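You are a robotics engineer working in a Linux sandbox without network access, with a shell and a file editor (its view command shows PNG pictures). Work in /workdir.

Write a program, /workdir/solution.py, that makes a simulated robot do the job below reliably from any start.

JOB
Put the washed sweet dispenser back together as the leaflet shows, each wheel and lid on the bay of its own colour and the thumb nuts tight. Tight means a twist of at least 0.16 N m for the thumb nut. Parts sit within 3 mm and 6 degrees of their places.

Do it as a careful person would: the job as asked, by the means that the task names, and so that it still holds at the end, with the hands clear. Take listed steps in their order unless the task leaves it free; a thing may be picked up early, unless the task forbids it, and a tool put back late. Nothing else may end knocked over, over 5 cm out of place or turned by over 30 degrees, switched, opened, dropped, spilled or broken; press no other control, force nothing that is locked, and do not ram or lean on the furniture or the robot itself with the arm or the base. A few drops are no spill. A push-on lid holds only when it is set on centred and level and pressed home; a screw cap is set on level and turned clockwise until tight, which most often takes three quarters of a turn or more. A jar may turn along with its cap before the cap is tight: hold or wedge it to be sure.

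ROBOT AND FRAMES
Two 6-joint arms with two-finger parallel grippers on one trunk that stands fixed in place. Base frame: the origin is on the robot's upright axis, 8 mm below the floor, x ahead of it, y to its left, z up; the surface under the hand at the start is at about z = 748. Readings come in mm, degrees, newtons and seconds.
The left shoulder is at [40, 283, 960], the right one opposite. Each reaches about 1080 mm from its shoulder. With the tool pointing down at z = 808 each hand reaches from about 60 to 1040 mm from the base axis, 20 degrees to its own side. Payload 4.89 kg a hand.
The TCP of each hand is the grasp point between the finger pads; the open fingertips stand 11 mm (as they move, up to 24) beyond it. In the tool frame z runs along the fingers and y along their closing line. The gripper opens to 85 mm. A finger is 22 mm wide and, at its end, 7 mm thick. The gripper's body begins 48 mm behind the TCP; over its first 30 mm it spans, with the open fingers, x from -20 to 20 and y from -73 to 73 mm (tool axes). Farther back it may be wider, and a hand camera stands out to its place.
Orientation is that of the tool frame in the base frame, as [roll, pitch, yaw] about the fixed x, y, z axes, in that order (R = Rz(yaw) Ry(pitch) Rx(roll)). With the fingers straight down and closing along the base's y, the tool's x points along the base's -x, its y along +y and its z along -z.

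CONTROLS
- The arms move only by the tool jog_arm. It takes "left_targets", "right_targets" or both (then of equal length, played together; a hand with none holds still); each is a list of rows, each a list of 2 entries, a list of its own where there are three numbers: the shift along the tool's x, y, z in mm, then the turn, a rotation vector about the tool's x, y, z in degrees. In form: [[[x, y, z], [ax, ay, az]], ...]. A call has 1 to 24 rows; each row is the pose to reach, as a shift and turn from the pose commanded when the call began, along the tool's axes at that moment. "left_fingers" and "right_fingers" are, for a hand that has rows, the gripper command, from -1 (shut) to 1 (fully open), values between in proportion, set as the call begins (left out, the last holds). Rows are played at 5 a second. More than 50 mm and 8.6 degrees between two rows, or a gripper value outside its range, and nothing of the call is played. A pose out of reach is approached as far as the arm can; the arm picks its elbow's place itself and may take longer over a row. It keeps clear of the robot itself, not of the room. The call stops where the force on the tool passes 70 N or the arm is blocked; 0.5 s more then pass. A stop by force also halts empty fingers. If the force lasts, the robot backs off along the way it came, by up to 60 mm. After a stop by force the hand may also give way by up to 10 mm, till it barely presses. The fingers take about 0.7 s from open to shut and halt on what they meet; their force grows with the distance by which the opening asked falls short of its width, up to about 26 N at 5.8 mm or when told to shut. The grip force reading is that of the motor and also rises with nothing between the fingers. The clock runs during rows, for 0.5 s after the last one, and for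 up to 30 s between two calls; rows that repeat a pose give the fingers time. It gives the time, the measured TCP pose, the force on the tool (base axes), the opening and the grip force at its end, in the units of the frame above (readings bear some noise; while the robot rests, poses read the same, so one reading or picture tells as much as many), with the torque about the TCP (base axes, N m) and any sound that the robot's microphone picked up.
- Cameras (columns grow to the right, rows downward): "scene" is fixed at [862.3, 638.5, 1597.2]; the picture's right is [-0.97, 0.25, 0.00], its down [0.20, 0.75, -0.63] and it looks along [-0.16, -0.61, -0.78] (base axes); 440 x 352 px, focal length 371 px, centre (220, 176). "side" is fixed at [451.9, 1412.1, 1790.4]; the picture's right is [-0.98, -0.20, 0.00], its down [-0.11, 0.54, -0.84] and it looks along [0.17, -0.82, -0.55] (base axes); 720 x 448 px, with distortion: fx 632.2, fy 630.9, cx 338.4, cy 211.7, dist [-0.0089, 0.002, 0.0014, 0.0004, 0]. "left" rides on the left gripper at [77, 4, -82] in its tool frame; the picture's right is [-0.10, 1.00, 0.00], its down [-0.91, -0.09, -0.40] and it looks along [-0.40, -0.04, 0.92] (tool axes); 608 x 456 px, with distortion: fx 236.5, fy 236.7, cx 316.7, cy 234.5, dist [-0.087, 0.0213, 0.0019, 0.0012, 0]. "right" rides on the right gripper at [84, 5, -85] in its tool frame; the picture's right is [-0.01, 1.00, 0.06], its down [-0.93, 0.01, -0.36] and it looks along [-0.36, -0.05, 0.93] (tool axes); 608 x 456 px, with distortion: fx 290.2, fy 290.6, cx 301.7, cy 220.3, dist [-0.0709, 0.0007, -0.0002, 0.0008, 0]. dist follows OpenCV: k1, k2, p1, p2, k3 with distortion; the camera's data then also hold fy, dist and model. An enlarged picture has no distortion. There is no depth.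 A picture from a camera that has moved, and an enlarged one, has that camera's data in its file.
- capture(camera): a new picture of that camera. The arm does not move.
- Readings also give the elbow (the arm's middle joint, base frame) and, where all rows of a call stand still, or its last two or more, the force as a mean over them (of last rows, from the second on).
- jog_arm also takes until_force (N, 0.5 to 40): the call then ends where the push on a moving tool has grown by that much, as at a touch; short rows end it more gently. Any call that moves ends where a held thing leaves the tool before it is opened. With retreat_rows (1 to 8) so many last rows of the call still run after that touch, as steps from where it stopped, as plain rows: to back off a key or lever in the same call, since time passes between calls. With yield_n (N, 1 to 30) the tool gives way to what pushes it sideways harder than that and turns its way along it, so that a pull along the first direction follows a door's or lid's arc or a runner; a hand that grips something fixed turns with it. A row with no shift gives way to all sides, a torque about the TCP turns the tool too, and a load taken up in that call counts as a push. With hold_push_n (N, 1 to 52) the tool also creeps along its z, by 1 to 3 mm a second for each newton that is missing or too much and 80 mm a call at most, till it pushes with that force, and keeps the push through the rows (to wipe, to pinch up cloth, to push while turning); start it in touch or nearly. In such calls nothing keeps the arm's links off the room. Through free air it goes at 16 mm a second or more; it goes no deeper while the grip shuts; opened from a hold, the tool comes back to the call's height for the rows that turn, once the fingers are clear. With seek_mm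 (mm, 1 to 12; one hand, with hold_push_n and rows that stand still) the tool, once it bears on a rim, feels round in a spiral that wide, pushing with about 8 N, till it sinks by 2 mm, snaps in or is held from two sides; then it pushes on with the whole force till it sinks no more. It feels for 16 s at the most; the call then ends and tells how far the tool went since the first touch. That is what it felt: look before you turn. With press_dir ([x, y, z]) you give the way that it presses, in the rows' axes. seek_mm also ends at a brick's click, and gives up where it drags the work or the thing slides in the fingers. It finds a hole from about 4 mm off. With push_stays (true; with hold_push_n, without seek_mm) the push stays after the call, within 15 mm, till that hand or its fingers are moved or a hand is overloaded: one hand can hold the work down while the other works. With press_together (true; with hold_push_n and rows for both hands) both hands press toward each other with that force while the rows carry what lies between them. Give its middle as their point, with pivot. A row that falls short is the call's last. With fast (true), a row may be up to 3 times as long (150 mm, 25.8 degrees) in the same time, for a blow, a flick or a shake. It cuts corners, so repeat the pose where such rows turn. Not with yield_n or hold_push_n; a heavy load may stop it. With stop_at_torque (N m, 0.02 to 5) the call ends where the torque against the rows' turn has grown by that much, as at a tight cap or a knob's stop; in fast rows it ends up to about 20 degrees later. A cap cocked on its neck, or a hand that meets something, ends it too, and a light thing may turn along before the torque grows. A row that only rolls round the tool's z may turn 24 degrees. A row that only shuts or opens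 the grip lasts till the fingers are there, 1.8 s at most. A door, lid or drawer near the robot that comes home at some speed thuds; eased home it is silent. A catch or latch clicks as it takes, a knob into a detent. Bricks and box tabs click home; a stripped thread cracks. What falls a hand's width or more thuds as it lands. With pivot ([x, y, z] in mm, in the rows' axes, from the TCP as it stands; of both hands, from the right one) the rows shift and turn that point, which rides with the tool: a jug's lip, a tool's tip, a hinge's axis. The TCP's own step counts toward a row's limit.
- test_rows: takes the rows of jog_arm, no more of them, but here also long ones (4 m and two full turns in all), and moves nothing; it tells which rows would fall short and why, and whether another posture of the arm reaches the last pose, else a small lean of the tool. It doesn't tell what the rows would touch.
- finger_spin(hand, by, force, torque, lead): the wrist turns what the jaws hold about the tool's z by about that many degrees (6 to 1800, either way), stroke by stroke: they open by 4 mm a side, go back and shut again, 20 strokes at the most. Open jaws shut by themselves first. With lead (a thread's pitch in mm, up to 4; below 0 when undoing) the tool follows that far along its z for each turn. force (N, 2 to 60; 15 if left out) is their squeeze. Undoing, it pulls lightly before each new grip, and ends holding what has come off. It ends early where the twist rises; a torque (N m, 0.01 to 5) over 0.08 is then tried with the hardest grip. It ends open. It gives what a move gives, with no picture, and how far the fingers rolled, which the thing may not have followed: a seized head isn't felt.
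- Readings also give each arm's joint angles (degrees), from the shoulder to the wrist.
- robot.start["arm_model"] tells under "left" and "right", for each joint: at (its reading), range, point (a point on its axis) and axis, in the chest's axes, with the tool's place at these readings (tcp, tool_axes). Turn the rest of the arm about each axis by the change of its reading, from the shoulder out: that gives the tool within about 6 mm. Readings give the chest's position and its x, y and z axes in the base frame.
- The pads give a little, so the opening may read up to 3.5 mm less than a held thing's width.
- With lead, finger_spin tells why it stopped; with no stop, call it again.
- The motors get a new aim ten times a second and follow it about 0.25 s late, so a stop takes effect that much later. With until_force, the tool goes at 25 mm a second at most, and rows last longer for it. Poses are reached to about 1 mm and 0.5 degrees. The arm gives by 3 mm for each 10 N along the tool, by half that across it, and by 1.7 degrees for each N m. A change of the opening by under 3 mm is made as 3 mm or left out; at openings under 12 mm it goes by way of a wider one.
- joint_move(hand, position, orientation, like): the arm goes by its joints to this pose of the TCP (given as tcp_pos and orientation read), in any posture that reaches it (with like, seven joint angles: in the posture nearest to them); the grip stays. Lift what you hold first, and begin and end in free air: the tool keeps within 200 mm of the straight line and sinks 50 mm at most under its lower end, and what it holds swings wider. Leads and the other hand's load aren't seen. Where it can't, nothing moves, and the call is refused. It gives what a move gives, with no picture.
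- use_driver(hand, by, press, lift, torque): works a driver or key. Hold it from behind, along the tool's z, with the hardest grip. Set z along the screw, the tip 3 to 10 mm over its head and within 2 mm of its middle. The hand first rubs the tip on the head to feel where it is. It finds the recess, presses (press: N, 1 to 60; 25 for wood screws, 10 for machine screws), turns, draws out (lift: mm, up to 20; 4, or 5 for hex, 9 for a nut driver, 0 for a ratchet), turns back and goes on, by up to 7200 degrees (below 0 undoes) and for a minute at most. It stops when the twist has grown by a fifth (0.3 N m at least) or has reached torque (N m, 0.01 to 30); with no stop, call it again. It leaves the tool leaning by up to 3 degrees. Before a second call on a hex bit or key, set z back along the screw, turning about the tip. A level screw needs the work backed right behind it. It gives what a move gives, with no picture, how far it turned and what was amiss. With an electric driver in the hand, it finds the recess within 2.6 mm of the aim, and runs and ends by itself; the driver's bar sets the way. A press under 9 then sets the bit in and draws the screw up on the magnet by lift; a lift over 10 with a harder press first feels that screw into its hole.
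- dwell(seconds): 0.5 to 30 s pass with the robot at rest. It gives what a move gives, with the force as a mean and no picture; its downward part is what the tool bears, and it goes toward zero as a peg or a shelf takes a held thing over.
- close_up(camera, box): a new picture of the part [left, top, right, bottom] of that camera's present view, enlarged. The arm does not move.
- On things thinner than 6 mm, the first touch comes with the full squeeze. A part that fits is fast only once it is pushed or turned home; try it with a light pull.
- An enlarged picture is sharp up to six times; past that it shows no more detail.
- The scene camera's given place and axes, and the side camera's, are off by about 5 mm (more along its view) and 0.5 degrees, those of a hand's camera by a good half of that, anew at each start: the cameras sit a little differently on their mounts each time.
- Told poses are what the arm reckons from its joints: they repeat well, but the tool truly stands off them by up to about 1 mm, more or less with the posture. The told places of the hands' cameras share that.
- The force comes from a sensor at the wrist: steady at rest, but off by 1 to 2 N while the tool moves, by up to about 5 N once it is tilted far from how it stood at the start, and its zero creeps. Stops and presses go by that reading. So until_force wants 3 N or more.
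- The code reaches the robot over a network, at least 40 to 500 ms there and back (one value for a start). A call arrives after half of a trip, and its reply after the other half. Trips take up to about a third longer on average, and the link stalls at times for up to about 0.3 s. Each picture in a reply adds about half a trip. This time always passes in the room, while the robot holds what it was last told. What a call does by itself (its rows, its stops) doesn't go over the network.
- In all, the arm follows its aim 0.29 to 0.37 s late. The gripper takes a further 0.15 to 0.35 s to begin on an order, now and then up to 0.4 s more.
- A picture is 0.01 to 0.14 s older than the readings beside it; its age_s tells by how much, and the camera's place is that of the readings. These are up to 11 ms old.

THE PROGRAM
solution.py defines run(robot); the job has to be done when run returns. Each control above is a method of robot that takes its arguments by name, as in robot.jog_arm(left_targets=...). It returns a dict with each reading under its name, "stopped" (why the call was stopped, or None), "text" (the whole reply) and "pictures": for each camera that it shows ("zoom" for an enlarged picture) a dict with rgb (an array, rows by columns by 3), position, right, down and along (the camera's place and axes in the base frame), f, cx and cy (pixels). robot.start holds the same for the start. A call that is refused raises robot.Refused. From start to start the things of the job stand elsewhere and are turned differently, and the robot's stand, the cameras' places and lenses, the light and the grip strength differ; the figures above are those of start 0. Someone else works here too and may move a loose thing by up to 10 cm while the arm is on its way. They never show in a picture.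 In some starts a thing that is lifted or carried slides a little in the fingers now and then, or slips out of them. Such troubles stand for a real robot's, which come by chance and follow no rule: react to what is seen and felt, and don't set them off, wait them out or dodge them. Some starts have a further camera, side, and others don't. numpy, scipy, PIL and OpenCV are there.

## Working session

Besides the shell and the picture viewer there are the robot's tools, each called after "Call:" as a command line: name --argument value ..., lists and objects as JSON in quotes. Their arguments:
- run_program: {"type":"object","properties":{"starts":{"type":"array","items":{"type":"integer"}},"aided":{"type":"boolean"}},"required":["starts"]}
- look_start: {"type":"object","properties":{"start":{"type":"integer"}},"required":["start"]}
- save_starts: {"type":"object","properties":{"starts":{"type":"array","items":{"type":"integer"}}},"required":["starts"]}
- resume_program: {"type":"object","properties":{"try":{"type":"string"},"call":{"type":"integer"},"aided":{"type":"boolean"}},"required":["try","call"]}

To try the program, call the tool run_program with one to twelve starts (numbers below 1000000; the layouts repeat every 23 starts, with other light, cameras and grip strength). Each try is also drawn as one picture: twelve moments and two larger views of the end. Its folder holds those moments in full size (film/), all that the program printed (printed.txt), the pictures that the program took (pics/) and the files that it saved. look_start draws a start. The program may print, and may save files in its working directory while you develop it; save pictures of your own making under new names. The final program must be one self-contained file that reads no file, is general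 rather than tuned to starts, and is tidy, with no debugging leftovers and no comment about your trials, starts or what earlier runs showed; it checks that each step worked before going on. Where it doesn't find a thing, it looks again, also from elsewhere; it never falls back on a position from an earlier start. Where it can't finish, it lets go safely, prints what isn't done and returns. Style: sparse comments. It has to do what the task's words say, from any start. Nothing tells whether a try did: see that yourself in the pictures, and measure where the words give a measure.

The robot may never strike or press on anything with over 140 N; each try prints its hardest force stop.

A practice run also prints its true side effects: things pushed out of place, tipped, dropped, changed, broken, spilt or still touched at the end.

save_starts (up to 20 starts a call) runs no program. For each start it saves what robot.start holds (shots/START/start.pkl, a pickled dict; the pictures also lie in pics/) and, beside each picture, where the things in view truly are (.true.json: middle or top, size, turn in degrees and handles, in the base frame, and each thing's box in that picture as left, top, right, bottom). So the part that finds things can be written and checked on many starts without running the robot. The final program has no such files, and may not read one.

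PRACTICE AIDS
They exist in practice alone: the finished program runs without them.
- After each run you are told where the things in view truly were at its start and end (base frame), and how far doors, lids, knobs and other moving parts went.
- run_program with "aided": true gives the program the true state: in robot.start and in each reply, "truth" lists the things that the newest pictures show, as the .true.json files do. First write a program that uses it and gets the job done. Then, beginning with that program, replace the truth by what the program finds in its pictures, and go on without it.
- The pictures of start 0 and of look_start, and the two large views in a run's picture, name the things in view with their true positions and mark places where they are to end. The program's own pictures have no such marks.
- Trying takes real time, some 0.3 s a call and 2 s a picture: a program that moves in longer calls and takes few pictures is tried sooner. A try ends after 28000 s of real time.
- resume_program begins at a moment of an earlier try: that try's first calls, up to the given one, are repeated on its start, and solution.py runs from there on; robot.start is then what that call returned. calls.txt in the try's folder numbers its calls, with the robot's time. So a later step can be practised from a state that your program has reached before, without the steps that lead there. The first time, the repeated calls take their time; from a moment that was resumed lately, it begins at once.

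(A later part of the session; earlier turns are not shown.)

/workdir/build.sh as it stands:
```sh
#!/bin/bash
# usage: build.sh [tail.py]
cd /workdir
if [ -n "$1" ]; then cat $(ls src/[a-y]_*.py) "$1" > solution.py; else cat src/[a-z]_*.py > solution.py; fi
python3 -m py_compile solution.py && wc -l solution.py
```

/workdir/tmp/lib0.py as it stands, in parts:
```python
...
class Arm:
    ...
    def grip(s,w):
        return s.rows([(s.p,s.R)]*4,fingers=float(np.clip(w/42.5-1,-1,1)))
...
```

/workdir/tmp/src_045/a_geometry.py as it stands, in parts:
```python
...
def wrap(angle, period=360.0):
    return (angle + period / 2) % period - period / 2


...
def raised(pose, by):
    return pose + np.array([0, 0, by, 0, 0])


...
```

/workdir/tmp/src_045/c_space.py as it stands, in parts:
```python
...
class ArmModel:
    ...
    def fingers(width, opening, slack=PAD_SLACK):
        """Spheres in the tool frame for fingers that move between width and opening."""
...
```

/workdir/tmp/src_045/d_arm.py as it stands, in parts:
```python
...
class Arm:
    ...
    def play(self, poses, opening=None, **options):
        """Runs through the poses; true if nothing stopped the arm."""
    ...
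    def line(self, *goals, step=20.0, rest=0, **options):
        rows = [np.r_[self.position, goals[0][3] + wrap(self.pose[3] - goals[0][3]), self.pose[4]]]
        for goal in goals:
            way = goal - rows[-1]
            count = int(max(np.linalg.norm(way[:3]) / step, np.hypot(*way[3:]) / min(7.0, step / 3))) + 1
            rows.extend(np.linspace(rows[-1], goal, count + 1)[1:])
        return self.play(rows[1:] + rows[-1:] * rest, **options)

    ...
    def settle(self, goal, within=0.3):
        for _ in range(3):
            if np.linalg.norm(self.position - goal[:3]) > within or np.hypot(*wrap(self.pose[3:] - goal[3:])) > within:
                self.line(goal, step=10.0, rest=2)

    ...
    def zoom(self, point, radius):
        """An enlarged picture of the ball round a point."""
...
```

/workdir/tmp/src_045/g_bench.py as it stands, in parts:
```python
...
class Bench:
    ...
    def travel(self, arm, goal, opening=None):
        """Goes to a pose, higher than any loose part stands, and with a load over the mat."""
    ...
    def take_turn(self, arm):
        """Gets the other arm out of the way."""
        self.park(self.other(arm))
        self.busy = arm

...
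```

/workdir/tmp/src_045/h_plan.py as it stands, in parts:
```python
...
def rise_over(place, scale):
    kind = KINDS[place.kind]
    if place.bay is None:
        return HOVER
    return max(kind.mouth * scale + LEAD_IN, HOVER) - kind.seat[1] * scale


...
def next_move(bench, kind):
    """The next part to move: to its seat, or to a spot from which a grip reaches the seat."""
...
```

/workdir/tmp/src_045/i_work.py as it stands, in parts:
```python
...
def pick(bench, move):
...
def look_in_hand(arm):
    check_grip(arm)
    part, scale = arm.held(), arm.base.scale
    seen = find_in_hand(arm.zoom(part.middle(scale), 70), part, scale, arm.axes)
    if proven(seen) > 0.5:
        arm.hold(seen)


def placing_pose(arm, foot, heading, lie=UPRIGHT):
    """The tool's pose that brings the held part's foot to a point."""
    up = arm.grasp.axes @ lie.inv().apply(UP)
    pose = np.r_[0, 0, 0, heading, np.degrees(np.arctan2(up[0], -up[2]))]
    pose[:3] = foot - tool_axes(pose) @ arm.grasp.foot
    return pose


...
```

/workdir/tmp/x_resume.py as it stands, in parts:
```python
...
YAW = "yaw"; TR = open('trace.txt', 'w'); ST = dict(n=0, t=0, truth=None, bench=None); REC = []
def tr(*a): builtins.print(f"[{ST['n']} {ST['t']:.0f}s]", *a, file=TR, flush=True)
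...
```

```bash
cd /workdir; cat > tmp/b_land2.py <<'EOF'
def go(b, robot):
    def yaws(arm, p):
        arm.zoom(p, 170); T = ST['truth']; T = T['things'] if isinstance(T, dict) else T
        return [min((t for t in T if k in t['name'] and 'lid' not in t['name']), key=lambda t: np.linalg.norm(np.array(t['centre'])[:2] - p[:2]))[YAW] for k in ('wheel', 'hopper')]
    m = next_move(b, 'hopper'); arm, goal = m.arm, m.goal
    b.take_turn(arm); pick(b, m); h0 = goal.yaw + m.grip[3]
    b.travel(arm, raised(placing_pose(arm, goal.foot, h0), rise_over(goal, b.scale))); look_in_hand(arm)
    arm.settle(raised(placing_pose(arm, goal.foot, h0), rise_over(goal, b.scale)))
    arm.line(raised(placing_pose(arm, goal.foot, h0), 25), step=10, until_force=7, rest=2)
    w, h = yaws(arm, goal.foot); rng = np.random.default_rng(1)
    for i in range(36):
        rel = (0, 15, 7.5, 15)[i % 4]
        hd = h0 + wrap(arm.pose[3] + w - h - h0 + rel, 30) + rng.uniform(-3, 3)
        pose = placing_pose(arm, goal.foot, hd); turn = wrap(hd - arm.pose[3]); inhand = wrap(h - arm.pose[3], 30)
        arm.line(raised(pose, 25), rest=2)
        arm.line(raised(pose, -5), step=10, until_force=7)
        z = arm.position[2] - pose[2]; g = arm.grasp; arm.grasp = None
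        arm.fingers(arm.held_width + 10); arm.play([arm.pose] * 20)
        w1, h1 = yaws(arm, goal.foot)
        arm.fingers(0); arm.grasp = g; arm.line(raised(pose, 25), rest=2)
        w2, h2 = yaws(arm, goal.foot)
        tr('LAND', rel, f'inhand {inhand:.0f} rel {wrap(h + turn - w, 30):.0f} z {z:.1f} set {wrap(w1 - w):.0f} {wrap(h1 - h - turn):.0f} regrip {wrap(w2 - w1):.0f} {wrap(h2 - h1):.0f}')
        w, h = w2, h2
EOF
python3 tmp/mk_resume.py 050_start199 229 tmp/b_land2.py; cat src/f_parts.py | sed -n 1,140p
```

```text
2315 solution.py
state of ('move', 229)
# ---------------------------------------------------------------- seeing the parts

# Sections (radius, z) of the round parts; the nut's rim has twelve flats.
SECTIONS = {
    "cup": [(0, 0), (20.4, 0), (23.85, 36), (20.6, 36), (18.3, 4), (0, 4)],
    "wheel": [(8.2, 0), (30.7, 0), (30.7, 19.1), (8.2, 19.1), (5, 14.3), (5, 4.8)],
    "hopper": [(8.2, 0), (30.2, 0), (30.2, 90.3), (28, 90.3), (26.8, 5.3), (5, 5.3)],
    "lid": [(8.2, 0), (23.7, 0), (25.7, 2), (25.7, 7.3), (30.7, 7.3), (30.7, 16.9), (14.8, 24.3), (5, 24.3), (5, 3.2)],
    "nut": [(5.8, 0), (9.6, 0), (9.6, 5.3), (15.4, 5.3), (15.4, 17.1), (4.4, 17.1), (4.4, 1.3)],
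}
POCKET_CIRCLE, POCKET_RADIUS = 18.55, 6.7
# The spout is two prisms along y: (outline in x and z, half width).
SPOUT = [([(21.5, 0), (24.5, 0), (24.5, 33.8), (21.5, 33.8)], 16.35),
         ([(-13, 0), (21.5, 0), (21.5, 31.7), (1.9, 31.7), (-13, 18.9)], 10.9)]
SPOUT_PLATE = 21.5
SPOUT_BITES = [(-2.0, 19.0, 22.4, 0), (5.75, 11.0, 37.5, 90)]  # across and along: x, z, width, heading
FACES = {"wheel": (27.5, 19), "lid": (23, 20.5), "nut": (10, 17), "spout": (7, 28), "cup": (22, 36), "hopper": (18, 5)}
ON_TABLE = np.eye(6)[[0, 1, 5]]
# How else a part can rest: turned about its own axis, then tipped about y.
RESTS = {"cup": [(0, 85.5), (0, 180)], "wheel": [(0, 90)], "spout": [(0, 90), (99, 90), (-99, 90), (0, 186), (0, 221)]}
LIES = {kind: [UPRIGHT, *Rotation.from_euler("zy", RESTS.get(kind, [(0, 90), (0, 180)]), degrees=True)]
        for kind in STEPS}


def sides(outline):
    return zip(outline, outline[1:] + outline[:1])


def within(outline, x, z):
    crossings = [((z0 > z) != (z1 > z)) & (x < x0 + (x1 - x0) * (z - z0) / (z1 - z0))
                 for (x0, z0), (x1, z1) in sides(outline) if z0 != z1]
    return np.logical_xor.reduce(crossings)


def inside(kind, points):
    x, y, z = np.moveaxis(points, -1, 0)
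    if kind == "spout":
        return np.any([(abs(y) < half) & within(outline, x, z) for outline, half in SPOUT], 0)
    return within(SECTIONS[kind], np.hypot(x, y) + 0.05, z)


@lru_cache(maxsize=None)
def creases(kind, step):
    """Samples of a part's sharp edges, in its own frame."""
    def rim(centre, radius):
        if kind == "nut" and radius > 10:
            return polygon(centre + radius / np.cos(np.radians(15)) * level(np.arange(15, 360, 30.0)), step)
        return circle(centre, radius, max(8, int(6 * radius / step)))

    if kind == "spout":
        edges = [polygon([(x, y, z) for x, z in outline], step) for outline, half in SPOUT for y in (-half, half)]
        edges += [polygon([(x, -half, z), (x, half, z)], step, False) for outline, half in SPOUT for x, z in outline]
    else:
        edges = [rim(z * UP, radius) for radius, z in SECTIONS[kind] if radius]
    if kind == "wheel":
        edges += [rim(POCKET_CIRCLE * out + z * UP, POCKET_RADIUS)
                  for out in level(np.arange(0, 360, 120.0)) for z in (0, KINDS[kind].height)]
    return np.concatenate(edges, 1)


def outline_points(part, scale):
    return part.foot + scale * creases(part.kind, 12.0)[0] @ part.axes.T


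def spread(part, scale):
    return np.linalg.norm((outline_points(part, scale) - part.middle(scale))[:, :2], axis=1).max()


def resting(part, spot, scale):
    """The part, turned as it is, on the table with its middle over a spot."""
    under = np.r_[part.middle(scale)[:2], outline_points(part, scale)[:, 2].min()]
    return replace(part, foot=part.foot + spot - under)


def looks_alike(part):
    """The turn after which a part looks the same."""
    return 360 if abs(part.axes[2, 2]) < 0.5 else {"spout": 360, "wheel": 120, "nut": 30}.get(part.kind, 1e-6)


def proven(part):
    return part.score / KINDS[part.kind].proof


def credible(part):
    """Whether close looks bear the part out; any straight edge is somewhat like a fallen part."""
    return proven(part) > 0.7 and (part.score > 0.52 or not part.fallen or part.kind == "hopper")


def spun(part, turn, scale):
    return part.moved(np.r_[0, 0, 0, 0, 0, turn], scale)


def part_edges(part, eye, scale, step):
    """Samples of the edges that show from eye, in the part's own frame."""
    eye = (eye - part.foot) @ part.axes / scale
    edges = [creases(part.kind, step)]
    for (r0, z0), (r1, z1) in sides(SECTIONS.get(part.kind, [])):
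        if z1 > z0 and part.kind != "nut":
            grazing = (r0 + (r1 - r0) * (eye[2] - z0) / (z1 - z0)) / (np.hypot(*eye[:2]) + 1e-6)
            if abs(grazing) < 0.9:
                edges += [polygon([r0 * out + z0 * UP, r1 * out + z1 * UP], step, False)
                          for out in level(heading_of(eye) + np.degrees(np.arccos(grazing)) * np.array([-1, 1]))]
    points, along = edges = np.concatenate(edges, 1)
    sight = unit(eye - points)
    shown = abs((sight * along).sum(1)) < 0.97
    if part.kind != "hopper":
        shown &= ~inside(part.kind, points + np.r_[0.6, 1.5:66:1.5][:, None, None] * sight).any(0)
    return scale * edges[:, shown]


def edge_support(view, part, scale, shifts=np.zeros((1, 3)), blur=0.0):
    """How well the picture's edges follow those of the part at each shift, from 0 to 1."""
    points, along = part_edges(part, view.origin, scale, 2.0 if blur < 1 else 5.0) @ part.axes.T
    uv, normal = in_picture(view, part.foot + points, along)
    if part.fallen and not blur:  # a rim seen edge on would count several times
        _, single = np.unique(uv * view.pixel_size(part.foot) // 2.5, axis=0, return_index=True)
        points, normal = points[single], normal[single]
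    uv = view.project((part.foot + shifts)[:, None] + points)
    shown = view.shows(uv)
    col, row = np.moveaxis(np.where(shown[..., None], uv + 0.5, 0).astype(int), -1, 0)
    found = view.grain(max(blur / view.pixel_size(part.middle(scale)), 0.5))[row, col]
    a, b = normal.T
    match = (found[..., 0] * (a * a - b * b) + found[..., 1] * 2 * a * b) * shown
    return match.sum(-1) / np.maximum(shown.sum(-1), 0.75 * len(points))


def fit_part(views, part, scale, freedoms=ON_TABLE, reach=2.0):
    """The part moved along freedoms (rows of a shift and a turn) till its outline lies on edges."""
    edges = [part_edges(part, view.origin, scale, 2.0) for view in views]

    def outline(x):
        trial = part.moved(x @ freedoms, scale)
        return [(*in_picture(view, trial.foot + points @ trial.axes.T, along @ trial.axes.T), None)
                for view, (points, along) in zip(views, edges)]

    pixel = views[0].pixel_size(part.middle(scale))
    reaches = [max(round(share * reach / pixel), 2) for share in (1, 0.6, 0.3)]
    x, _ = fit_edges(views, outline, np.zeros(len(freedoms)), np.full(len(freedoms), 5.0), reaches)
    fitted = part.moved(x @ freedoms, scale)
    return replace(fitted, score=np.mean([edge_support(view, fitted, scale) for view in views]))
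```

Call:
resume_program --try "050_start199" --call 229 --aided true

```text
start 199: the program ran to its end; ended at 1074 s after 339 calls; force stops 0; side effects: sd hopper0 is still touched; picture: runs/052_start199/film.png
truly, at the start (base frame, mm): catch cup middle [583.0, -97.0, 753.0], turned 57.0 degrees; spout middle [681.0, 254.0, 752.0], turned -144.0 degrees; portion wheel middle [450.0, 70.0, 745.0], turned -82.0 degrees; hopper middle [792.0, 257.0, 778.0], turned 83.0 degrees; hopper lid middle [690.0, 345.0, 748.0], turned -82.0 degrees; catch cup middle [610.0, 277.0, 753.0], turned 94.0 degrees; spout middle [858.0, 342.0, 752.0], turned -34.0 degrees; portion wheel middle [787.0, 390.0, 745.0], turned -170.0 degrees; hopper middle [763.0, -2.0, 778.0], turned 78.0 degrees; hopper lid middle [887.0, 69.0, 748.0], turned -106.0 degrees; catch cup middle [394.0, 29.0, 753.0], turned 64.0 degrees; spout middle [531.0, 223.0, 752.0], turned -146.0 degrees; portion wheel middle [1037.0, 127.0, 745.0], turned -70.0 degrees; hopper middle [851.0, 148.0, 778.0], turned -30.0 degrees; hopper lid middle [425.0, -63.0, 748.0], turned 81.0 degrees; thumb nut middle [653.0, -82.0, 744.0], turned -92.0 degrees
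truly, at the end (base frame, mm): catch cup middle [650.0, 140.0, 761.0], turned 60.0 degrees; spout middle [656.0, 122.0, 800.0], turned -158.0 degrees; portion wheel middle [753.0, 106.0, 827.0], turned -37.0 degrees; hopper middle [676.0, 73.0, 895.0], turned 81.0 degrees; hopper lid middle [690.0, 345.0, 748.0], turned -82.0 degrees; catch cup middle [573.0, 108.0, 761.0], turned 96.0 degrees; spout middle [734.0, 154.0, 800.0], turned -158.0 degrees; portion wheel middle [677.0, 73.0, 827.0], turned -147.0 degrees; hopper middle [763.0, -2.0, 778.0], turned 78.0 degrees; hopper lid middle [887.0, 69.0, 748.0], turned -106.0 degrees; catch cup middle [727.0, 170.0, 761.0], turned 96.0 degrees; spout middle [580.0, 91.0, 800.0], turned -158.0 degrees; portion wheel middle [600.0, 42.0, 827.0], turned 81.0 degrees; hopper middle [851.0, 148.0, 778.0], turned -30.0 degrees; hopper lid middle [425.0, -63.0, 748.0], turned 81.0 degrees; thumb nut middle [653.0, -82.0, 744.0], turned -92.0 degrees
rods [[754.0, 105.0], [677.0, 74.0], [600.0, 42.0]] yaw -158 z [761, 800, 827, 877, 923, 942]
```

```bash
cd /workdir; ./build.sh; grep LAND runs/052_start199/trace.txt | cut -d' ' -f3- | sort -s -k2,2
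```

```text
2198 solution.py
LAND 0 inhand 3 rel 0 z 1.3 set 0 -1 regrip 1 2
LAND 0 inhand 5 rel -1 z 1.8 set 0 -1 regrip 0 0
LAND 0 inhand 4 rel 0 z 2.2 set -1 -1 regrip 0 0
LAND 0 inhand 2 rel -1 z 3.0 set 0 0 regrip 0 0
LAND 0 inhand 2 rel -2 z 2.9 set 0 -1 regrip 0 0
LAND 0 inhand 0 rel 2 z 4.2 set 0 0 regrip 0 0
LAND 0 inhand 0 rel 3 z 4.8 set 2 -2 regrip 0 0
LAND 0 inhand -2 rel -2 z 5.4 set 0 -1 regrip 0 1
LAND 0 inhand -3 rel 1 z 6.0 set 0 0 regrip 0 0
LAND 15 inhand 4 rel -12 z 1.4 set 0 0 regrip 0 0
LAND 15 inhand 4 rel -12 z 1.4 set 0 0 regrip 0 0
LAND 15 inhand 4 rel 15 z 2.3 set 0 0 regrip 0 -1
LAND 15 inhand 4 rel 14 z 2.4 set 0 -0 regrip 0 0
LAND 15 inhand 3 rel 12 z 2.6 set 0 -0 regrip 0 0
LAND 15 inhand 2 rel -15 z 2.8 set 0 -0 regrip 0 0
LAND 15 inhand 2 rel -13 z 3.3 set 0 -1 regrip 0 0
LAND 15 inhand 2 rel 15 z 3.0 set 0 -1 regrip 0 1
LAND 15 inhand 1 rel 14 z 3.7 set 0 -0 regrip 0 0
LAND 15 inhand 1 rel 14 z 3.9 set 0 -1 regrip 0 0
LAND 15 inhand 0 rel 14 z 4.6 set 0 -1 regrip 0 0
LAND 15 inhand -1 rel -12 z 5.1 set 0 1 regrip 0 0
LAND 15 inhand -1 rel -14 z 5.1 set 0 -0 regrip 0 0
LAND 15 inhand -3 rel 14 z 5.2 set 0 0 regrip 0 0
LAND 15 inhand -2 rel -12 z 5.4 set 0 -1 regrip 0 0
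LAND 15 inhand -3 rel 13 z 5.9 set 0 -1 regrip 0 0
LAND 15 inhand -3 rel -13 z 6.4 set 0 0 regrip 0 -1
LAND 15 inhand -3 rel -12 z 6.9 set 0 0 regrip 0 0
LAND 7.5 inhand 5 rel 5 z 1.5 set 0 -0 regrip 0 0
LAND 7.5 inhand 3 rel 9 z 2.3 set 0 1 regrip 0 0
LAND 7.5 inhand 2 rel 9 z 2.8 set 0 -0 regrip 0 0
LAND 7.5 inhand 2 rel 6 z 3.3 set 0 1 regrip -7 -1
LAND 7.5 inhand 0 rel 6 z 3.9 set 0 0 regrip 0 0
LAND 7.5 inhand -0 rel 7 z 5.0 set 0 1 regrip 0 -1
LAND 7.5 inhand -2 rel 8 z 5.4 set 0 0 regrip 17 -1
LAND 7.5 inhand -3 rel 8 z 5.8 set 0 0 regrip 0 0
LAND 7.5 inhand -3 rel 8 z 6.6 set 0 1 regrip -1 -1
```

```bash
cd /workdir; cat src/i_work.py | sed -n 1,400p
```

```text
# ---------------------------------------------------------------- handling the parts

DEPTH_PLAY = {"nut": 3.8, None: 6.0}  # a part that stops this near its goal's height is down
OVERRUN = 5.0
RETRY_SHIFTS = ((0, 0), (0, 0), (-1.5, 0), (1.5, 0), (0, 1.5), (0, -1.5))


def check_grip(arm):
    if arm.grasp is None or arm.width < max(arm.held_width - 5, arm.held_width / 3):
        arm.grasp = None
        raise Trouble("a part has left the fingers")


def pick(bench, move):
    arm, part, scale = move.arm, move.part, bench.scale
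    grip = on_part(part, move.grip)
    bench.travel(arm, raised(grip, move.hover), move.opening)
    bench.check_around(arm, part.foot)
    bench.parts = [known for known in bench.parts if not same(known, part)]
    over = outline_points(part, scale)[:, 2].max() + fingertip(move.width) + 12 - grip[2]
    if not arm.line(raised(grip, min(over, move.hover)), step=10, rest=2, until_force=6):
        raise Trouble(f"something is in the way of the {part.kind}")
    seen = settle_on(arm.zoom(part.middle(scale), 85), part, scale, 9.0, [-8, -4, 0, 4, 8] if part.fallen else None)
    turn = wrap(seen.yaw - part.yaw, looks_alike(part))
    if proven(seen) < 0.52 or abs(turn) > 16:
        raise Trouble(f"the {part.kind} is not where it was")
    part = replace(seen, yaw=part.yaw + turn)
    grip = on_part(part, move.grip)
    if not arm.line(np.r_[grip[:2], arm.position[2], grip[3:]], grip, step=10, rest=2, until_force=6):
        raise Trouble(f"the fingers met something by the {part.kind}")
    for _ in range(3):
        arm.fingers(0)
        if abs(arm.width - move.width) < 3 or part.astray and arm.width > move.width / 4:
            break
        arm.fingers(move.opening)
    else:
        raise Trouble(f"the fingers did not close on the {part.kind}")
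    arm.hold(part.moved(np.r_[0, 0, 0, squaring_turn(part, arm.axes[:, 1])], scale))
    across = outline_points(arm.grasp, scale)[:, 1]
    if arm.width > 15:
        arm.grasp.foot[1] -= (across.min() + across.max()) / 2
    else:
        arm.grasp.astray = True
    arm.line(raised(grip, 10), raised(grip, move.hover), step=15)
    check_grip(arm)


def look_in_hand(arm):
    check_grip(arm)
    part, scale = arm.held(), arm.base.scale
    seen = find_in_hand(arm.zoom(part.middle(scale), 70), part, scale, arm.axes)
    if proven(seen) > 0.5:
        arm.hold(seen)


def placing_pose(arm, foot, heading, lie=UPRIGHT):
    """The tool's pose that brings the held part's foot to a point."""
    up = arm.grasp.axes @ lie.inv().apply(UP)
    pose = np.r_[0, 0, 0, heading, np.degrees(np.arctan2(up[0], -up[2]))]
    pose[:3] = foot - tool_axes(pose) @ arm.grasp.foot
    return pose


def sink(arm, *way):
    """Goes down the way till the held part bears, and makes room for what pushes it aside."""
    calm, bottom = arm.force, way[-1][2]
    arm.line(*way, step=10, until_force=7)
    for _ in range(4):
        depth = arm.position[2] - bottom
        if depth < OVERRUN + 1.5 or arm.grasp is None:
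            break
        here = arm.pose + np.r_[0.2 * (arm.force - calm)[:2], 0, 0, 0]
        arm.line(here, raised(here, -depth), step=10, until_force=9)
        if arm.position[2] - bottom > depth - 1:
            break
    check_grip(arm)


def lower(bench, arm, goal, heading):
    """Sets the held part down by touch, till it stops at the goal's height."""
    scale, kind = bench.scale, KINDS[goal.kind]
    ahead, left, _ = np.c_[turned(arm.base.yaw).T, np.zeros((3, 2))]
    rise, fitted = rise_over(goal, scale), goal.kind if goal.bay is not None else None
    bench.travel(arm, raised(placing_pose(arm, goal.foot, heading, goal.lie), rise))
    for forward, aside in RETRY_SHIFTS:
        look_in_hand(arm)
        pose = placing_pose(arm, goal.foot, heading, goal.lie) + forward * ahead + aside * left
        above, way = raised(pose, rise), []
        if fitted == "spout":  # its plate has to pass the block's edge before the rail takes it
            mouth = (kind.mouth - kind.seat[1]) * scale
            above, way = above - 1.8 * ahead, [raised(pose, mouth - 3) - 1.8 * ahead, raised(pose, mouth - 10)]
        if fitted == "nut":
            pose = raised(pose, THREAD_RUN)
        arm.settle(above)
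        sink(arm, *way, raised(pose, -OVERRUN * (3 if arm.grasp.astray else 1)))
        short = 0.0 if arm.grasp.astray else arm.position[2] - pose[2]
        if 0.8 - OVERRUN < short < DEPTH_PLAY.get(fitted, 2.8) and (fitted != "nut" or catch_thread(bench, arm)):
            return
        arm.line(raised(arm.pose, above[2] - arm.position[2]), step=10, rest=1, until_force=20)
    raise Trouble(f"the {goal.kind} did not go into its place")


def laid(arm, goal, axes):
    """The goal with the held part's colour, and with its yaw at these axes of the tool."""
    yaw = heading_of(axes @ arm.grasp.axes @ goal.lie.inv().apply([1, 0, 0]))
    return replace(goal, yaw=yaw, colour=arm.grasp.colour)


def let_go(bench, arm, goal):
    bench.parts.append(laid(arm, goal, arm.axes))
    arm.grasp = None
    arm.fingers(arm.held_width + RELEASE_PLAY)
    arm.rise()


def set_aside(bench, arm, lie=None):
    """Sets the held part on a handy spot of the mat, turned so that a fallen one can be tipped further."""
    look_in_hand(arm)
    if lie is None:
        lie = max(LIES[arm.grasp.kind], key=lambda lie: lie.apply(UP @ arm.held().axes)[2])
        lie = lie if lie.apply(UP @ arm.held().axes)[2] > 0.95 else arm.held().lie
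    kind, scale, room = arm.grasp.kind, bench.scale, bench.obstacles(arm)
    room.floor -= 12 if arm.grasp.astray else 4  # the part may have slid in the fingers
    hand, here = arm.model.hand(arm.width, arm.width + PICK_PLAY), arm.model.unwound(arm.pose)
    model = Part(kind, np.zeros(3), lie=lie)
    models = [laid(arm, model, tool_axes(placing_pose(arm, model.foot, heading, lie))) for heading in HEADINGS]
    options = []
    for rank, spot in enumerate(free_spots(bench, model)):
        goals = [resting(model, spot, scale) for model in models]
        poses = np.array([arm.model.unwound(placing_pose(arm, goal.foot, heading, lie))
                          for goal, heading in zip(goals, HEADINGS)])
        cost = pose_costs(arm.model, room, poses, hand, HOVER) + pose_gap(poses, here) / 200 + rank / 2
        if model.fallen:
            onward = turning_grips(model, better_lie(model), scale)
            poses = np.concatenate([on_part(goal, onward.grip) for goal in goals])
            later = pose_costs(arm.model, room, poses, hand, onward.hover).reshape(len(goals), -1)
            cost += later.min(1, initial=DETOUR_COST)
        options.append((cost.min(), rank, goals[np.argmin(cost)], HEADINGS[np.argmin(cost)]))
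        if rank > 3 + min(options)[0]:
            break
    for cost, _, goal, heading in sorted(options)[:4]:
        check_grip(arm)
        if np.isfinite(cost):
            with suppress(Trouble):
                lower(bench, arm, goal, heading)
                return let_go(bench, arm, goal)
    raise Trouble("there is no room to set a part down")


def carry_out(bench, move):
    arm, goal = move.arm, move.goal
    bench.take_turn(arm)
    pick(bench, move)
    if goal is None:
        set_aside(bench, arm, None if move.part.astray else move.lie)
        if move.part.fallen or move.width == WALL:
            spot = bench.parts[-1].middle(bench.scale)
            bench.parts[-1:] = bench.examine(arm, spot, [move.part.kind]) or bench.parts[-1:]
        return
    lower(bench, arm, goal, goal.yaw + move.grip[3])
    try:
        if goal.kind == "nut" and goal.bay is not None and tighten(bench, arm, goal):
            bench.tight.add(goal.bay)
    finally:
        let_go(bench, arm, goal)


def back_off(bench):
    """Lifts the hands clear; what they still hold is set down on the mat."""
    for arm in bench.arms:
        arm.rise()
        if arm.grasp:
            arm.grasp.astray = True
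            set_aside(bench, arm)
```

```bash
cd /workdir; cat src/y_run.py; cat src/j_nuts.py
```

```text
# ---------------------------------------------------------------- the job

PATIENCE = 6  # setbacks without progress; an impasse counts as three


def assemble(bench):
    for kind in STEPS:
        for _ in range(12):
            if bench.open_bays(kind):
                carry_out(bench, next_move(bench, kind))
        if bench.open_bays(kind):
            raise Trouble(f"a {kind} could not be brought to its place")


def finish(bench, mishaps):
    """Leaves both hands empty and clear, and says what is not done."""
    with suppress(*mishaps):
        back_off(bench)
    for arm in bench.arms if bench.mat else ():
        with suppress(*mishaps):
            if arm.grasp:
                arm.line(raised(arm.pose, bench.table - arm.position[2]), step=10, until_force=6)
                let_go(bench, arm, arm.held())
            bench.park(arm)
    undone = [f"{kind} of the {bench.colours[bay]} bay" for kind in STEPS for bay in range(3)
              if bay in bench.open_bays(kind) or kind == "nut" and bay not in bench.tight]
    print("Not done: " + ", ".join(undone) + "." if undone else "The dispenser is assembled.")


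def run(robot):
    bench, setbacks, mishaps = Bench(robot), [], (Trouble, robot.Refused, ValueError)
    while not setbacks or setbacks.count(setbacks[-1]) < PATIENCE:
        try:
            back_off(bench)
            bench.survey()
            gather(bench)
            assemble(bench)
            break
        except mishaps as trouble:
            print(f"Setback: {trouble}.")
            progress = sum(part.bay is not None for part in bench.parts)
            setbacks += [progress] * (3 if isinstance(trouble, Impasse) else 1)
    finish(bench, mishaps)
# ---------------------------------------------------------------- the thumb nuts

THREAD_PITCH, THREAD_RUN, TIGHT_TORQUE = 1.25, 8.3, 0.23


def free_stroke(bench, arm, foot):
    """How far the hand can turn the nut clockwise, in whole flats."""
    poses = np.array([placing_pose(arm, foot, arm.pose[3] - turn) for turn in range(10, 121, 10)])
    hand = arm.model.hand(arm.held_width, arm.held_width + RELEASE_PLAY)
    free = np.isfinite(pose_costs(arm.model, bench.obstacles(arm), poses, hand, least=3))
    return 30 * max(np.argmin(np.r_[free, False]) // 3, 1)


def stroke(arm, foot, heading, turns):
    return [raised(placing_pose(arm, foot, heading - turn), -THREAD_PITCH * turn / 360) for turn in turns]


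def catch_thread(bench, arm):
    """Turns the nut under a light push; true if a pull then fails to lift it. The hand ends at its first heading."""
    grasp, foot, heading = arm.grasp, arm.held().foot, arm.pose[3]
    rows = stroke(arm, foot, heading, np.r_[0, 0, 0, 0:free_stroke(bench, arm, foot) + 1:6])
    arm.play(rows, hold_push_n=8, press_dir=(-UP @ arm.axes).round(4).tolist(), yield_n=2, stop_at_torque=0.2)
    low = arm.pose
    arm.line(raised(low, 10), step=2, rest=1, until_force=5)
    check_grip(arm)
    caught = arm.position[2] - low[2] < 2.5
    rows = stroke(arm, arm.held().foot, heading, np.r_[wrap(heading - arm.pose[3]):0:-7.5, 0, 0])
    if caught:
        arm.fingers(arm.held_width + RELEASE_PLAY)
    arm.play(rows)
    arm.grasp = grasp
    return caught


def tighten(bench, arm, seat):
    """Runs the nut down; true if it takes the torque, and only after most of its thread."""
    grasp, sunk, tight = arm.grasp, 0.0, False
    for _ in range(5 if abs(arm.pose[4]) < 3 else 0):
        reply = arm.robot.finger_spin(hand=arm.side, by=1440, force=15, torque=TIGHT_TORQUE, lead=THREAD_PITCH)
        arm.read(reply)
        arm.grasp, sunk = grasp, sunk + THREAD_PITCH * reply.get("fingers rolled", 0) / 360
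        if arm.stopped:
            tight = "rose to the torque" in arm.stopped
            break
    if not tight:
        tight, farther = tighten_by_strokes(bench, arm, seat)
        arm.grasp, sunk = grasp, sunk + farther
    return tight and sunk > THREAD_RUN / 2


def tighten_by_strokes(bench, arm, seat):
    """For a leaning hand, which has to swing round the rod. Gives whether the nut is tight, and how far it went."""
    def twist():
        return arm.torque[2] + np.cross(arm.position - foot, arm.force)[2] / 1000

    foot, heading, idle = arm.held().foot, arm.pose[3], []
    rows = stroke(arm, foot, heading, np.arange(0, free_stroke(bench, arm, foot) + 1, 1.5))
    feed = rows[0][2] - rows[-1][2]
    for sunk in np.arange(0, 1.6 * THREAD_RUN, feed):
        way = [raised(row, -min(sunk, max(foot[2] - seat.foot[2], 0))) for row in rows]
        idle.append(twist())
        arm.fingers(0)
        arm.play(way[5::5] + way[-1:], stop_at_torque=0.12)
        at = int(np.clip(round(wrap(heading - arm.pose[3]) / 1.5), 0, len(way) - 1))
        twists = [twist() - np.median(idle)]
        while (len(twists) > 1 or arm.stopped) and at + 2 < len(way):
            at += 2
            arm.play(way[at - 1:at + 1] + way[at:at + 1])
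            twists.append(twist() - np.median(idle))
            if min(twists[-2:]) > TIGHT_TORQUE or len(twists) > 6 and np.mean(twists[-4:]) > 0.85 * TIGHT_TORQUE:
                return True, sunk
        arm.fingers(arm.held_width + RELEASE_PLAY)
        arm.play(way[at::-5] + way[:1] * 2)
    return False, sunk
```

```bash
cd /workdir; for r in 050_start192 050_start199 050_start231 048_start194 048_start200; do echo $r; grep -E "MOVE hopper|seen hopper|in hand hopper" runs/$r/trace.txt | sed -E 's/.*MOVE.*grip/grip/; s/.*(seen|in hand).*dyaw/ \1 dyaw/' | tr '\n' ' ' | sed 's/grip/\ngrip/g'; echo; done; grep -n "def squaring_turn" -A14 src/*.py; grep -n "def seat_of" -A14 src/*.py
```

```text
050_start192

grip [ -0.7   0.8  80.8 310.    6. ] cost 1  seen dyaw 7.4  in hand dyaw 3.9 
grip [ -2.    3.4  82.4 300.   24. ] cost 2  seen dyaw -7.0  in hand dyaw -6.8 
grip [ -3.7   4.4  82.3 310.   36. ] cost 3  seen dyaw 2.0  in hand dyaw 1.9 
050_start199

grip [  0.    0.   80.5 200.    0. ] cost 1  seen dyaw 7.0  in hand dyaw 6.9 
grip [  0.    0.   80.5 260.    0. ] cost 1  seen dyaw 11.9  in hand dyaw 11.5 
grip [  0.    0.   80.5 140.    0. ] cost 1  seen dyaw -0.8  in hand dyaw -1.4 
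050_start231

grip [ -0.3  -0.9  83.5 250.   -6. ] cost 1  seen dyaw -12.3  in hand dyaw -12.3 
grip [  0.2  -0.9  83.5 100.    6. ] cost 1  seen dyaw -3.3  in hand dyaw 6.6 
grip [-2.9 -3.5 85.3 50.  30. ] cost 6  seen dyaw -3.3  in hand dyaw -1.0 
048_start194

grip [  0.    0.   80.7 130.    0. ] cost 1  seen dyaw 7.5  in hand dyaw 11.2 
grip [ -1.9  -0.7  82.5 200.  -12. ] cost 1  seen dyaw -11.2  in hand dyaw -11.5 
grip [ -3.6   1.3  83.4 340.   24. ] cost 2  seen dyaw 14.0  in hand dyaw 14.3 
048_start200

grip [ -1.    0.   83.4 180.   -6. ] cost 1  seen dyaw 11.3  in hand dyaw 5.7 
grip [  0.3  -0.9  83.4 110.    6. ] cost 1  seen dyaw 3.2  in hand dyaw -5.5 
grip [ -0.3   0.9  83.4 290.    6. ] cost 1  seen dyaw -8.4  in hand dyaw -13.4 
src/h_plan.py:50:def squaring_turn(part, line):
src/h_plan.py-51-    """The turn by which fingers that close along a line bring the part's faces into their pads."""
src/h_plan.py-52-    heading = heading_of(line @ part.axes)
src/h_plan.py-53-    faces = [level(heading - wrap(heading, min(FLATS.get(part.kind, 1e-6), 90))), UP, -UP] @ part.axes.T
src/h_plan.py-54-    face = faces[np.argmax(faces @ line)]
src/h_plan.py-55-    return unit(np.cross(face, line)) * np.degrees(np.arccos(min(face @ line, 1)))
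src/h_plan.py-56-
src/h_plan.py-57-
src/h_plan.py-58-def pinch_plate(grips, scale, lie=UPRIGHT):
src/h_plan.py-59-    """Which grips across a spout would close on its plate."""
src/h_plan.py-60-    edge = scale * lie.apply(grid([SPOUT_PLATE], [0], np.linspace(0, KINDS["spout"].height, 12)))
src/h_plan.py-61-    x, _, z = np.moveaxis((edge - grips[:, None, :3]) @ tool_axes(grips), -1, 0)
src/h_plan.py-62-    return ((abs(x) < 12.5) & (z < fingertip(KINDS["spout"].width) + 1.5)).any(1)
src/h_plan.py-63-
src/h_plan.py-64-
src/h_plan.py:65:def seat_of(kind, bay, base):
src/h_plan.py-66-    x, z, yaw = KINDS[kind].seat
src/h_plan.py-67-    return Part(kind, base.at([x, bay_y(bay), z]), base.yaw + yaw, bay=bay)
src/h_plan.py-68-
src/h_plan.py-69-
src/h_plan.py-70-def rise_over(place, scale):
src/h_plan.py-71-    kind = KINDS[place.kind]
src/h_plan.py-72-    if place.bay is None:
src/h_plan.py-73-        return HOVER
src/h_plan.py-74-    return max(kind.mouth * scale + LEAD_IN, HOVER) - kind.seat[1] * scale
src/h_plan.py-75-
src/h_plan.py-76-
src/h_plan.py-77-def grip_costs(arm, room, place, every=10):
src/h_plan.py-78-    """The cost of each plain grip (heading by tilt) on a part that stands at a place."""
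src/h_plan.py-79-    scale = arm.base.scale
```

```bash
cd /workdir; cat src/h_plan.py
```

```text
# ---------------------------------------------------------------- choosing grips

HEADINGS, TILTS = np.arange(0, 360, 10.0), np.arange(-36, 67, 6.0)
SYMMETRY = {"spout": 360, "wheel": 120}  # the other parts may end turned any way
FLATS = {"spout": 180, "nut": 30}  # the pads meet flat faces at these headings
PICK_PLAY, RELEASE_PLAY = 16.0, 10.0  # the fingers open this much wider than the part
WALL = 6.0  # between flat pads on the curved wall of a cup or hopper
HOVER, LOW_HOVER, LEAD_IN = 100.0, 32.0, 20.0
DETOUR_COST = 25.0


@dataclass
class Move:
    cost: float
    arm: Arm = None
    part: Part = None
    grip: np.ndarray = None  # the tool's pose against the part's foot and yaw
    width: float = 0.0
    opening: float = 0.0
    hover: float = HOVER
    goal: Part = None  # without one, the part goes to any handy spot
    lie: Rotation = UPRIGHT


def cheapest(moves):
    return min(moves, key=lambda move: move.cost, default=Move(np.inf))


def pad_drop(tilt):
    """How far a pad's lowest corner lies under the middle of its square end."""
    return 11 * (np.cos(np.radians(tilt)) + abs(np.sin(np.radians(tilt))))


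def grips_at(points, stances, width):
    grips = np.c_[points, stances]
    grips[:, :3] -= (fingertip(width) - 11) * tool_axes(grips)[..., 2]
    return grips


def plain_grips(kind, scale, stances):
    """Grips at these headings and tilts, with the end of the pads across the part's axis."""
    kind = KINDS[kind]
    return grips_at((kind.pad_low * scale + pad_drop(np.array(stances)[:, 1:])) * UP, stances, kind.width * scale)


def on_part(part, grips):
    return np.concatenate([part.foot + grips[..., :3] @ turned(part.yaw).T, grips[..., 3:] + [part.yaw, 0]], -1)


def squaring_turn(part, line):
    """The turn by which fingers that close along a line bring the part's faces into their pads."""
    heading = heading_of(line @ part.axes)
    faces = [level(heading - wrap(heading, min(FLATS.get(part.kind, 1e-6), 90))), UP, -UP] @ part.axes.T
    face = faces[np.argmax(faces @ line)]
    return unit(np.cross(face, line)) * np.degrees(np.arccos(min(face @ line, 1)))


def pinch_plate(grips, scale, lie=UPRIGHT):
    """Which grips across a spout would close on its plate."""
    edge = scale * lie.apply(grid([SPOUT_PLATE], [0], np.linspace(0, KINDS["spout"].height, 12)))
    x, _, z = np.moveaxis((edge - grips[:, None, :3]) @ tool_axes(grips), -1, 0)
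    return ((abs(x) < 12.5) & (z < fingertip(KINDS["spout"].width) + 1.5)).any(1)


def seat_of(kind, bay, base):
    x, z, yaw = KINDS[kind].seat
    return Part(kind, base.at([x, bay_y(bay), z]), base.yaw + yaw, bay=bay)


def rise_over(place, scale):
    kind = KINDS[place.kind]
    if place.bay is None:
        return HOVER
    return max(kind.mouth * scale + LEAD_IN, HOVER) - kind.seat[1] * scale


def grip_costs(arm, room, place, every=10):
    """The cost of each plain grip (heading by tilt) on a part that stands at a place."""
    scale = arm.base.scale
    width = KINDS[place.kind].width * scale
    grips = plain_grips(place.kind, scale, grid(HEADINGS, TILTS))
    tried = grips[:, 3] % every == 0
    if place.kind == "spout":
        tried &= (grips[:, 3] % 180 != 0) | ~pinch_plate(grips, scale)
    hand = arm.model.hand(width, width + (PICK_PLAY if place.bay is None else RELEASE_PLAY))
    cost = np.full(len(grips), np.inf)
    cost[tried] = pose_costs(arm.model, room, on_part(place, grips[tried]), hand, rise_over(place, scale))
    cost = cost.reshape(len(HEADINGS), -1) + (TILTS / 36) ** 2 + 2 * (TILTS < -20)
    if place.kind == "nut" and place.bay is not None:
        cost = np.max([np.roll(cost, turn, 0) for turn in range(7)], 0) + 20 * (TILTS != 0)
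    return cost


def best_move(arm, part, picks, goal, puts, symmetry):
    apart = HEADINGS[None] - HEADINGS[:, None]
    first, last = (arm.model.winding(place.foot, place.yaw + HEADINGS) for place in (part, goal))
    swing = np.where(apart % symmetry == 0, abs(last[None] - first[:, None]) / 90, np.inf)
    cost = picks[:, None] + puts[None] + swing[..., None] * (1 + (TILTS / 45) ** 2)
    pick, put, tilt = np.unravel_index(np.argmin(cost), cost.shape)
    grip = plain_grips(part.kind, arm.base.scale, [(HEADINGS[pick], TILTS[tilt])])[0]
    width = KINDS[part.kind].width * arm.base.scale
    goal = replace(goal, yaw=goal.yaw + apart[pick, put])
    return Move(cost[pick, put, tilt], arm, part, grip, width, width + PICK_PLAY, goal=goal)


def in_lane(lane, points, radius):
    """Whether things of a radius at these points are in the way of the sliding dispenser."""
    low, high = [PLATE_FRONT, -BLOCK_END], [BLOCK_BACK, BLOCK_END]
    places = [frame.local(points)[..., :2] for frame in lane]
    return np.any([np.linalg.norm(place - place.clip(low, high), axis=-1) < radius + 10 for place in places], 0)


def free_spots(bench, part):
    """Places on the mat with room round them, the handiest first."""
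    places = grid(np.arange(-250, 200, 10.0), np.arange(-310, 311, 10.0), [0.0])
    spots, inland = bench.mat.at(places), (MAT_HALF - abs(places[:, :2])).min(1)
    spots[:, 2] = bench.table
    room = bench.room(bench.arms[0], part)
    gaps = room.gaps(np.c_[spots + 12 * UP, np.full(len(spots), spread(part, bench.scale))][:, None])[:, 1:].min(1)
    reach = np.min([np.linalg.norm(spots - arm.model.shoulder, axis=1) for arm in bench.arms], 0)
    free = (gaps > 14) & ~in_lane(bench.lane, spots, spread(part, bench.scale) + 6)
    merit = np.minimum(gaps, 45) + np.minimum(inland, 70) - np.maximum(abs(reach - 600) - 120, 0) / 5
    merit[~free] = -np.inf
    chosen = []
    while np.isfinite(merit.max()) and len(chosen) < 30:
        chosen.append(spots[np.argmax(merit)])
        merit[np.linalg.norm(spots - chosen[-1], axis=1) < 50] = -np.inf
    return chosen


def detour(bench, part, picks, puts):
    """The best move to a spot from which another grip takes the part on; its cost is that of both."""
    alike = (HEADINGS[None] - HEADINGS[:, None]) % SYMMETRY.get(part.kind, 10) == 0
    onward = {arm: np.where(alike[..., None], cost[None], np.inf).min(1) for arm, cost in puts.items()}
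    flats = np.where(HEADINGS % FLATS.get(part.kind, 10) == 0, 0, np.inf)[:, None]
    best = Move(np.inf)
    spots, rooms = free_spots(bench, part), {arm: bench.obstacles(arm, part, parked=True) for arm in puts}
    for tried, spot in enumerate(spots if np.isfinite(list(picks.values())).any() else ()):
        there = {arm: grip_costs(arm, rooms[arm], Part(part.kind, spot)) for arm in puts}
        for turn, yaw in enumerate(HEADINGS):
            costs = {arm: np.roll(cost, -turn, 0) for arm, cost in there.items()}
            second = min((costs[arm] + flats + onward[arm]).min() for arm in puts)
            stop = Part(part.kind, spot, yaw)
            first = cheapest(best_move(arm, part, picks[arm], stop, costs[arm], 360) for arm in picks)
            best = cheapest([best, replace(first, cost=first.cost + second)])
        if best.cost < 4 * tried:
            break
    return best


def fingertip_grips(part, scale):
    """Sets of grips that are good only for setting the part down elsewhere. Taken askew, it turns into the pads."""
    kind = KINDS[part.kind]
    bites = SPOUT_BITES if part.kind == "spout" else [(0.0, kind.bite, kind.width, 0)]
    stances = grid(np.arange(0, 360, 5.0), np.arange(-54, 55, 3.0), [-5, 0, 5])
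    axes = tool_axes(np.c_[np.zeros((len(stances), 3)), stances[:, :2]])
    for x, z, width, facing in bites:
        tips = scale * np.array([x, 0, z]) - stances[:, 2:] * axes[..., 0]
        grips = np.c_[tips - fingertip(width * scale) * axes[..., 2], stances[:, :2]]
        askew = abs(wrap(grips[:, 3] - facing, FLATS.get(part.kind, 5)))
        tried = askew <= FLATS.get(part.kind, 0) / 6
        if part.kind == "spout" and not facing:
            tried &= ~pinch_plate(grips, scale)
        strain = (grips[:, 4] / 36) ** 2 + (askew / 10) ** 2 + abs(stances[:, 2]) / 2
        yield Move(strain[tried], None, part, grips[tried], width * scale, bites[-1][2] * scale + PICK_PLAY, LOW_HOVER)
    stances = grid(np.arange(0, 360, 5.0), np.arange(-60, 61, 3.0))
    for side in (-90, 90) if part.kind in ("cup", "hopper") else ():
        rim = scale * ((kind.radius - 1.5) * level(stances[:, 0] + side) + kind.height * UP)
        grips = grips_at(rim + (pad_drop(stances[:, 1:]) - 10) * UP, stances, WALL)
        yield Move(10 + (stances[:, 1] / 36) ** 2, None, part, grips, WALL, WALL + RELEASE_PLAY, LOW_HOVER)


def better_lie(part):
    """The next lie on a fallen part's way up, about a quarter turn away."""
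    near = [lie for lie in LIES[part.kind] if abs(wrap(tip_of(lie) - tip_of(part.lie))) < 100]
    return min(near, key=lambda lie: round(tip_of(lie)) % 360)


def turning_grips(part, lie, scale, askew=0):
    """The set of grips with which a fallen part can be given a lie."""
    kind, across = KINDS[part.kind], part.lie.as_matrix()[1, 1] > 0.5
    x, z, width, _ = SPOUT_BITES[not across] if part.kind == "spout" else (0.0, kind.height / 2, kind.width, 0)
    stances = grid([0, 180], np.arange(-48, 67, 6.0))
    after = stances[:, 1] + wrap(tip_of(lie) - tip_of(part.lie)) * np.where(stances[:, 0], 1, -1)
    points = np.tile(scale * np.array([x, 0, z]), (len(stances), 1))
    for rest, tilt in ((part.lie, stances[:, 1]), (lie, after)):
        up = rest.inv().apply(UP)
        heights = scale * creases(part.kind, 12.0)[0] @ up
        lowest = np.maximum(heights.min() + 3 + pad_drop(tilt), heights.max() - 28)
        points += np.maximum(lowest - points @ up, 0)[:, None] * up
    grips = grips_at(part.lie.apply(points), stances + [askew, 0], width * scale)
    tried = (after > -49) & (after < 63)
    if part.kind == "spout" and across:
        tried &= ~pinch_plate(grips, scale, part.lie)
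    strain = (stances[:, 1] / 36) ** 2 + (after / 36) ** 2 + 5 * (after < -43) + (askew / 6) ** 2
    opening = min((width * scale + 0.5 * abs(askew)) / np.cos(np.radians(askew)) + PICK_PLAY, 85)
    return Move(strain[tried], None, part, grips[tried], width * scale, opening, 2 * LOW_HOVER, lie=lie)


def righting_grips(part, scale):
    """Sets of grips that tip a fallen part up or, at a price, only fetch it to a handier spot."""
    overturned = part.kind != "spout" and part.axes[2, 2] < -0.9
    for turn in range(0, 360 if overturned else 1, 30):
        for askew in range(-24, 25, 12) if part.kind in ("cup", "spout", "hopper") and not overturned else [0]:
            for lie, price in ((better_lie(part), 0), (part.lie, DETOUR_COST)):
                grips = turning_grips(replace(part, yaw=part.yaw + turn), lie, scale, askew)
                yield replace(grips, cost=grips.cost + price)
    for grips in snatching_grips(replace(part, astray=True), scale):
        yield replace(grips, cost=grips.cost + 2 * DETOUR_COST)


def snatching_grips(part, scale):
    """Sets of grips on a part that lies anyhow: round its middle, or on a cup's wall."""
    middle = part.middle(scale) + (SPOUT_BITES[1][0] * scale * part.axes[:, 0] if part.kind == "spout" else 0)
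    tilts, depths = grid(np.arange(-48, 49, 6.0), [9, 4, -1]).T
    for heading in HEADINGS:
        line = level(part.yaw + heading + 90)
        across, turn = (outline_points(part, scale) - middle) @ line, squaring_turn(part, line)
        strain = (tilts / 36) ** 2 + turn @ turn / 50 + (9 - depths) ** 2 / 10
        bites = [(middle + (across.min() + across.max()) / 2 * line, np.ptp(across), strain)]
        if part.kind == "cup" and part.axes[2, 2] > 0.9:
            wall = part.foot + scale * part.axes @ (22 * level(heading_of(line @ part.axes)) + 32 * UP)
            bites.append((wall, WALL, np.where(abs(tilts) < 20, strain + 8, np.inf)))
        for centre, width, cost in bites:
            points = (centre - part.foot) @ turned(part.yaw) + (pad_drop(tilts) - depths)[:, None] * UP
            if width < 78:
                grips = grips_at(points, np.c_[np.full(len(tilts), heading), tilts], width)
                yield Move(cost, None, part, grips, width, min(width + RELEASE_PLAY, 85), 2 * LOW_HOVER)


def fetch(bench, part, least, without=None):
    """The best move that takes a part to a handy spot."""
    moves, choices = [], snatching_grips if part.astray else righting_grips if part.fallen else fingertip_grips
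    for arm in bench.arms:
        room = bench.obstacles(arm, part, without, parked=True)
        for grips in choices(part, bench.scale):
            hand = arm.model.hand(grips.width, grips.opening)
            cost = pose_costs(arm.model, room, on_part(grips.part, grips.grip), hand, grips.hover, least) + grips.cost
            moves += [replace(grips, cost=cost[best], arm=arm, grip=grips.grip[best]) for best in np.argsort(cost)[:1]]
    return cheapest(moves)


def make_way(bench, parts):
    """A move that fetches a part from where no plain grip takes it, or clears away a neighbour of it."""
    pairs = [(part, other) for part in parts for other in bench.parts if other.bay is None and other is not part]
    pairs.sort(key=lambda pair: np.linalg.norm(pair[0].foot - pair[1].foot) - 2 * KINDS[pair[1].kind].height)
    for least in (TIGHT, TIGHT / 2):
        move = cheapest(fetch(bench, part, least) for part in parts)
        for part, other in pairs[:6]:
            if np.isinf(move.cost) and np.isfinite(fetch(bench, part, least, other).cost):
                move = fetch(bench, other, least)
        if np.isfinite(move.cost):
            return move
    raise Impasse(f"no grip takes a {parts[0].kind} to its place")


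def next_move(bench, kind):
    """The next part to move: to its seat, or to a spot from which a grip reaches the seat."""
    rooms = {arm: bench.obstacles(arm, parked=True) for arm in bench.arms}
    parts, bays = [part for part in bench.parts if part.kind == kind and part.bay is None], bench.open_bays(kind)
    if any(part.fallen for part in parts):
        return make_way(bench, [part for part in parts if part.fallen])
    picks = {part: {arm: grip_costs(arm, room, part, FLATS.get(kind, 10)) for arm, room in rooms.items()}
             for part in parts}
    puts = {bay: {arm: grip_costs(arm, room, seat_of(kind, bay, arm.base)) for arm, room in rooms.items()}
            for bay in bays}

    def direct(part, bay):
        options = [best_move(arm, part, picks[part][arm], seat_of(kind, bay, arm.base), puts[bay][arm],
                             SYMMETRY.get(kind, 10)) for arm in rooms]
        return min(options, key=lambda move: move.cost + (move.arm is not bench.busy))

    moves = {(part, bay): direct(part, bay) for part, bay in product(parts, bays)
             if part.colour in (None, bench.colours[bay])}
    if not moves:
        raise Impasse(f"a {kind} was not found")
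    count = min(len(parts), len(bays))
    plans = [list(zip(some, order)) for some in combinations(parts, count) for order in permutations(bays, count)]
    prices = {pair: min(move.cost, 2 * DETOUR_COST) for pair, move in moves.items()}
    plan = min(plans, key=lambda plan: sum(prices.get(pair, 1e3) for pair in plan))
    for part, bay in sorted((pair for pair in plan if pair in moves), key=lambda pair: moves[pair].cost):
        best = moves[part, bay]
        if best.cost > DETOUR_COST:
            staged = detour(bench, part, picks[part], puts[bay])
            best = staged if staged.cost + 8 < best.cost else best
        if np.isfinite(best.cost):
            return best
    return make_way(bench, parts)
```

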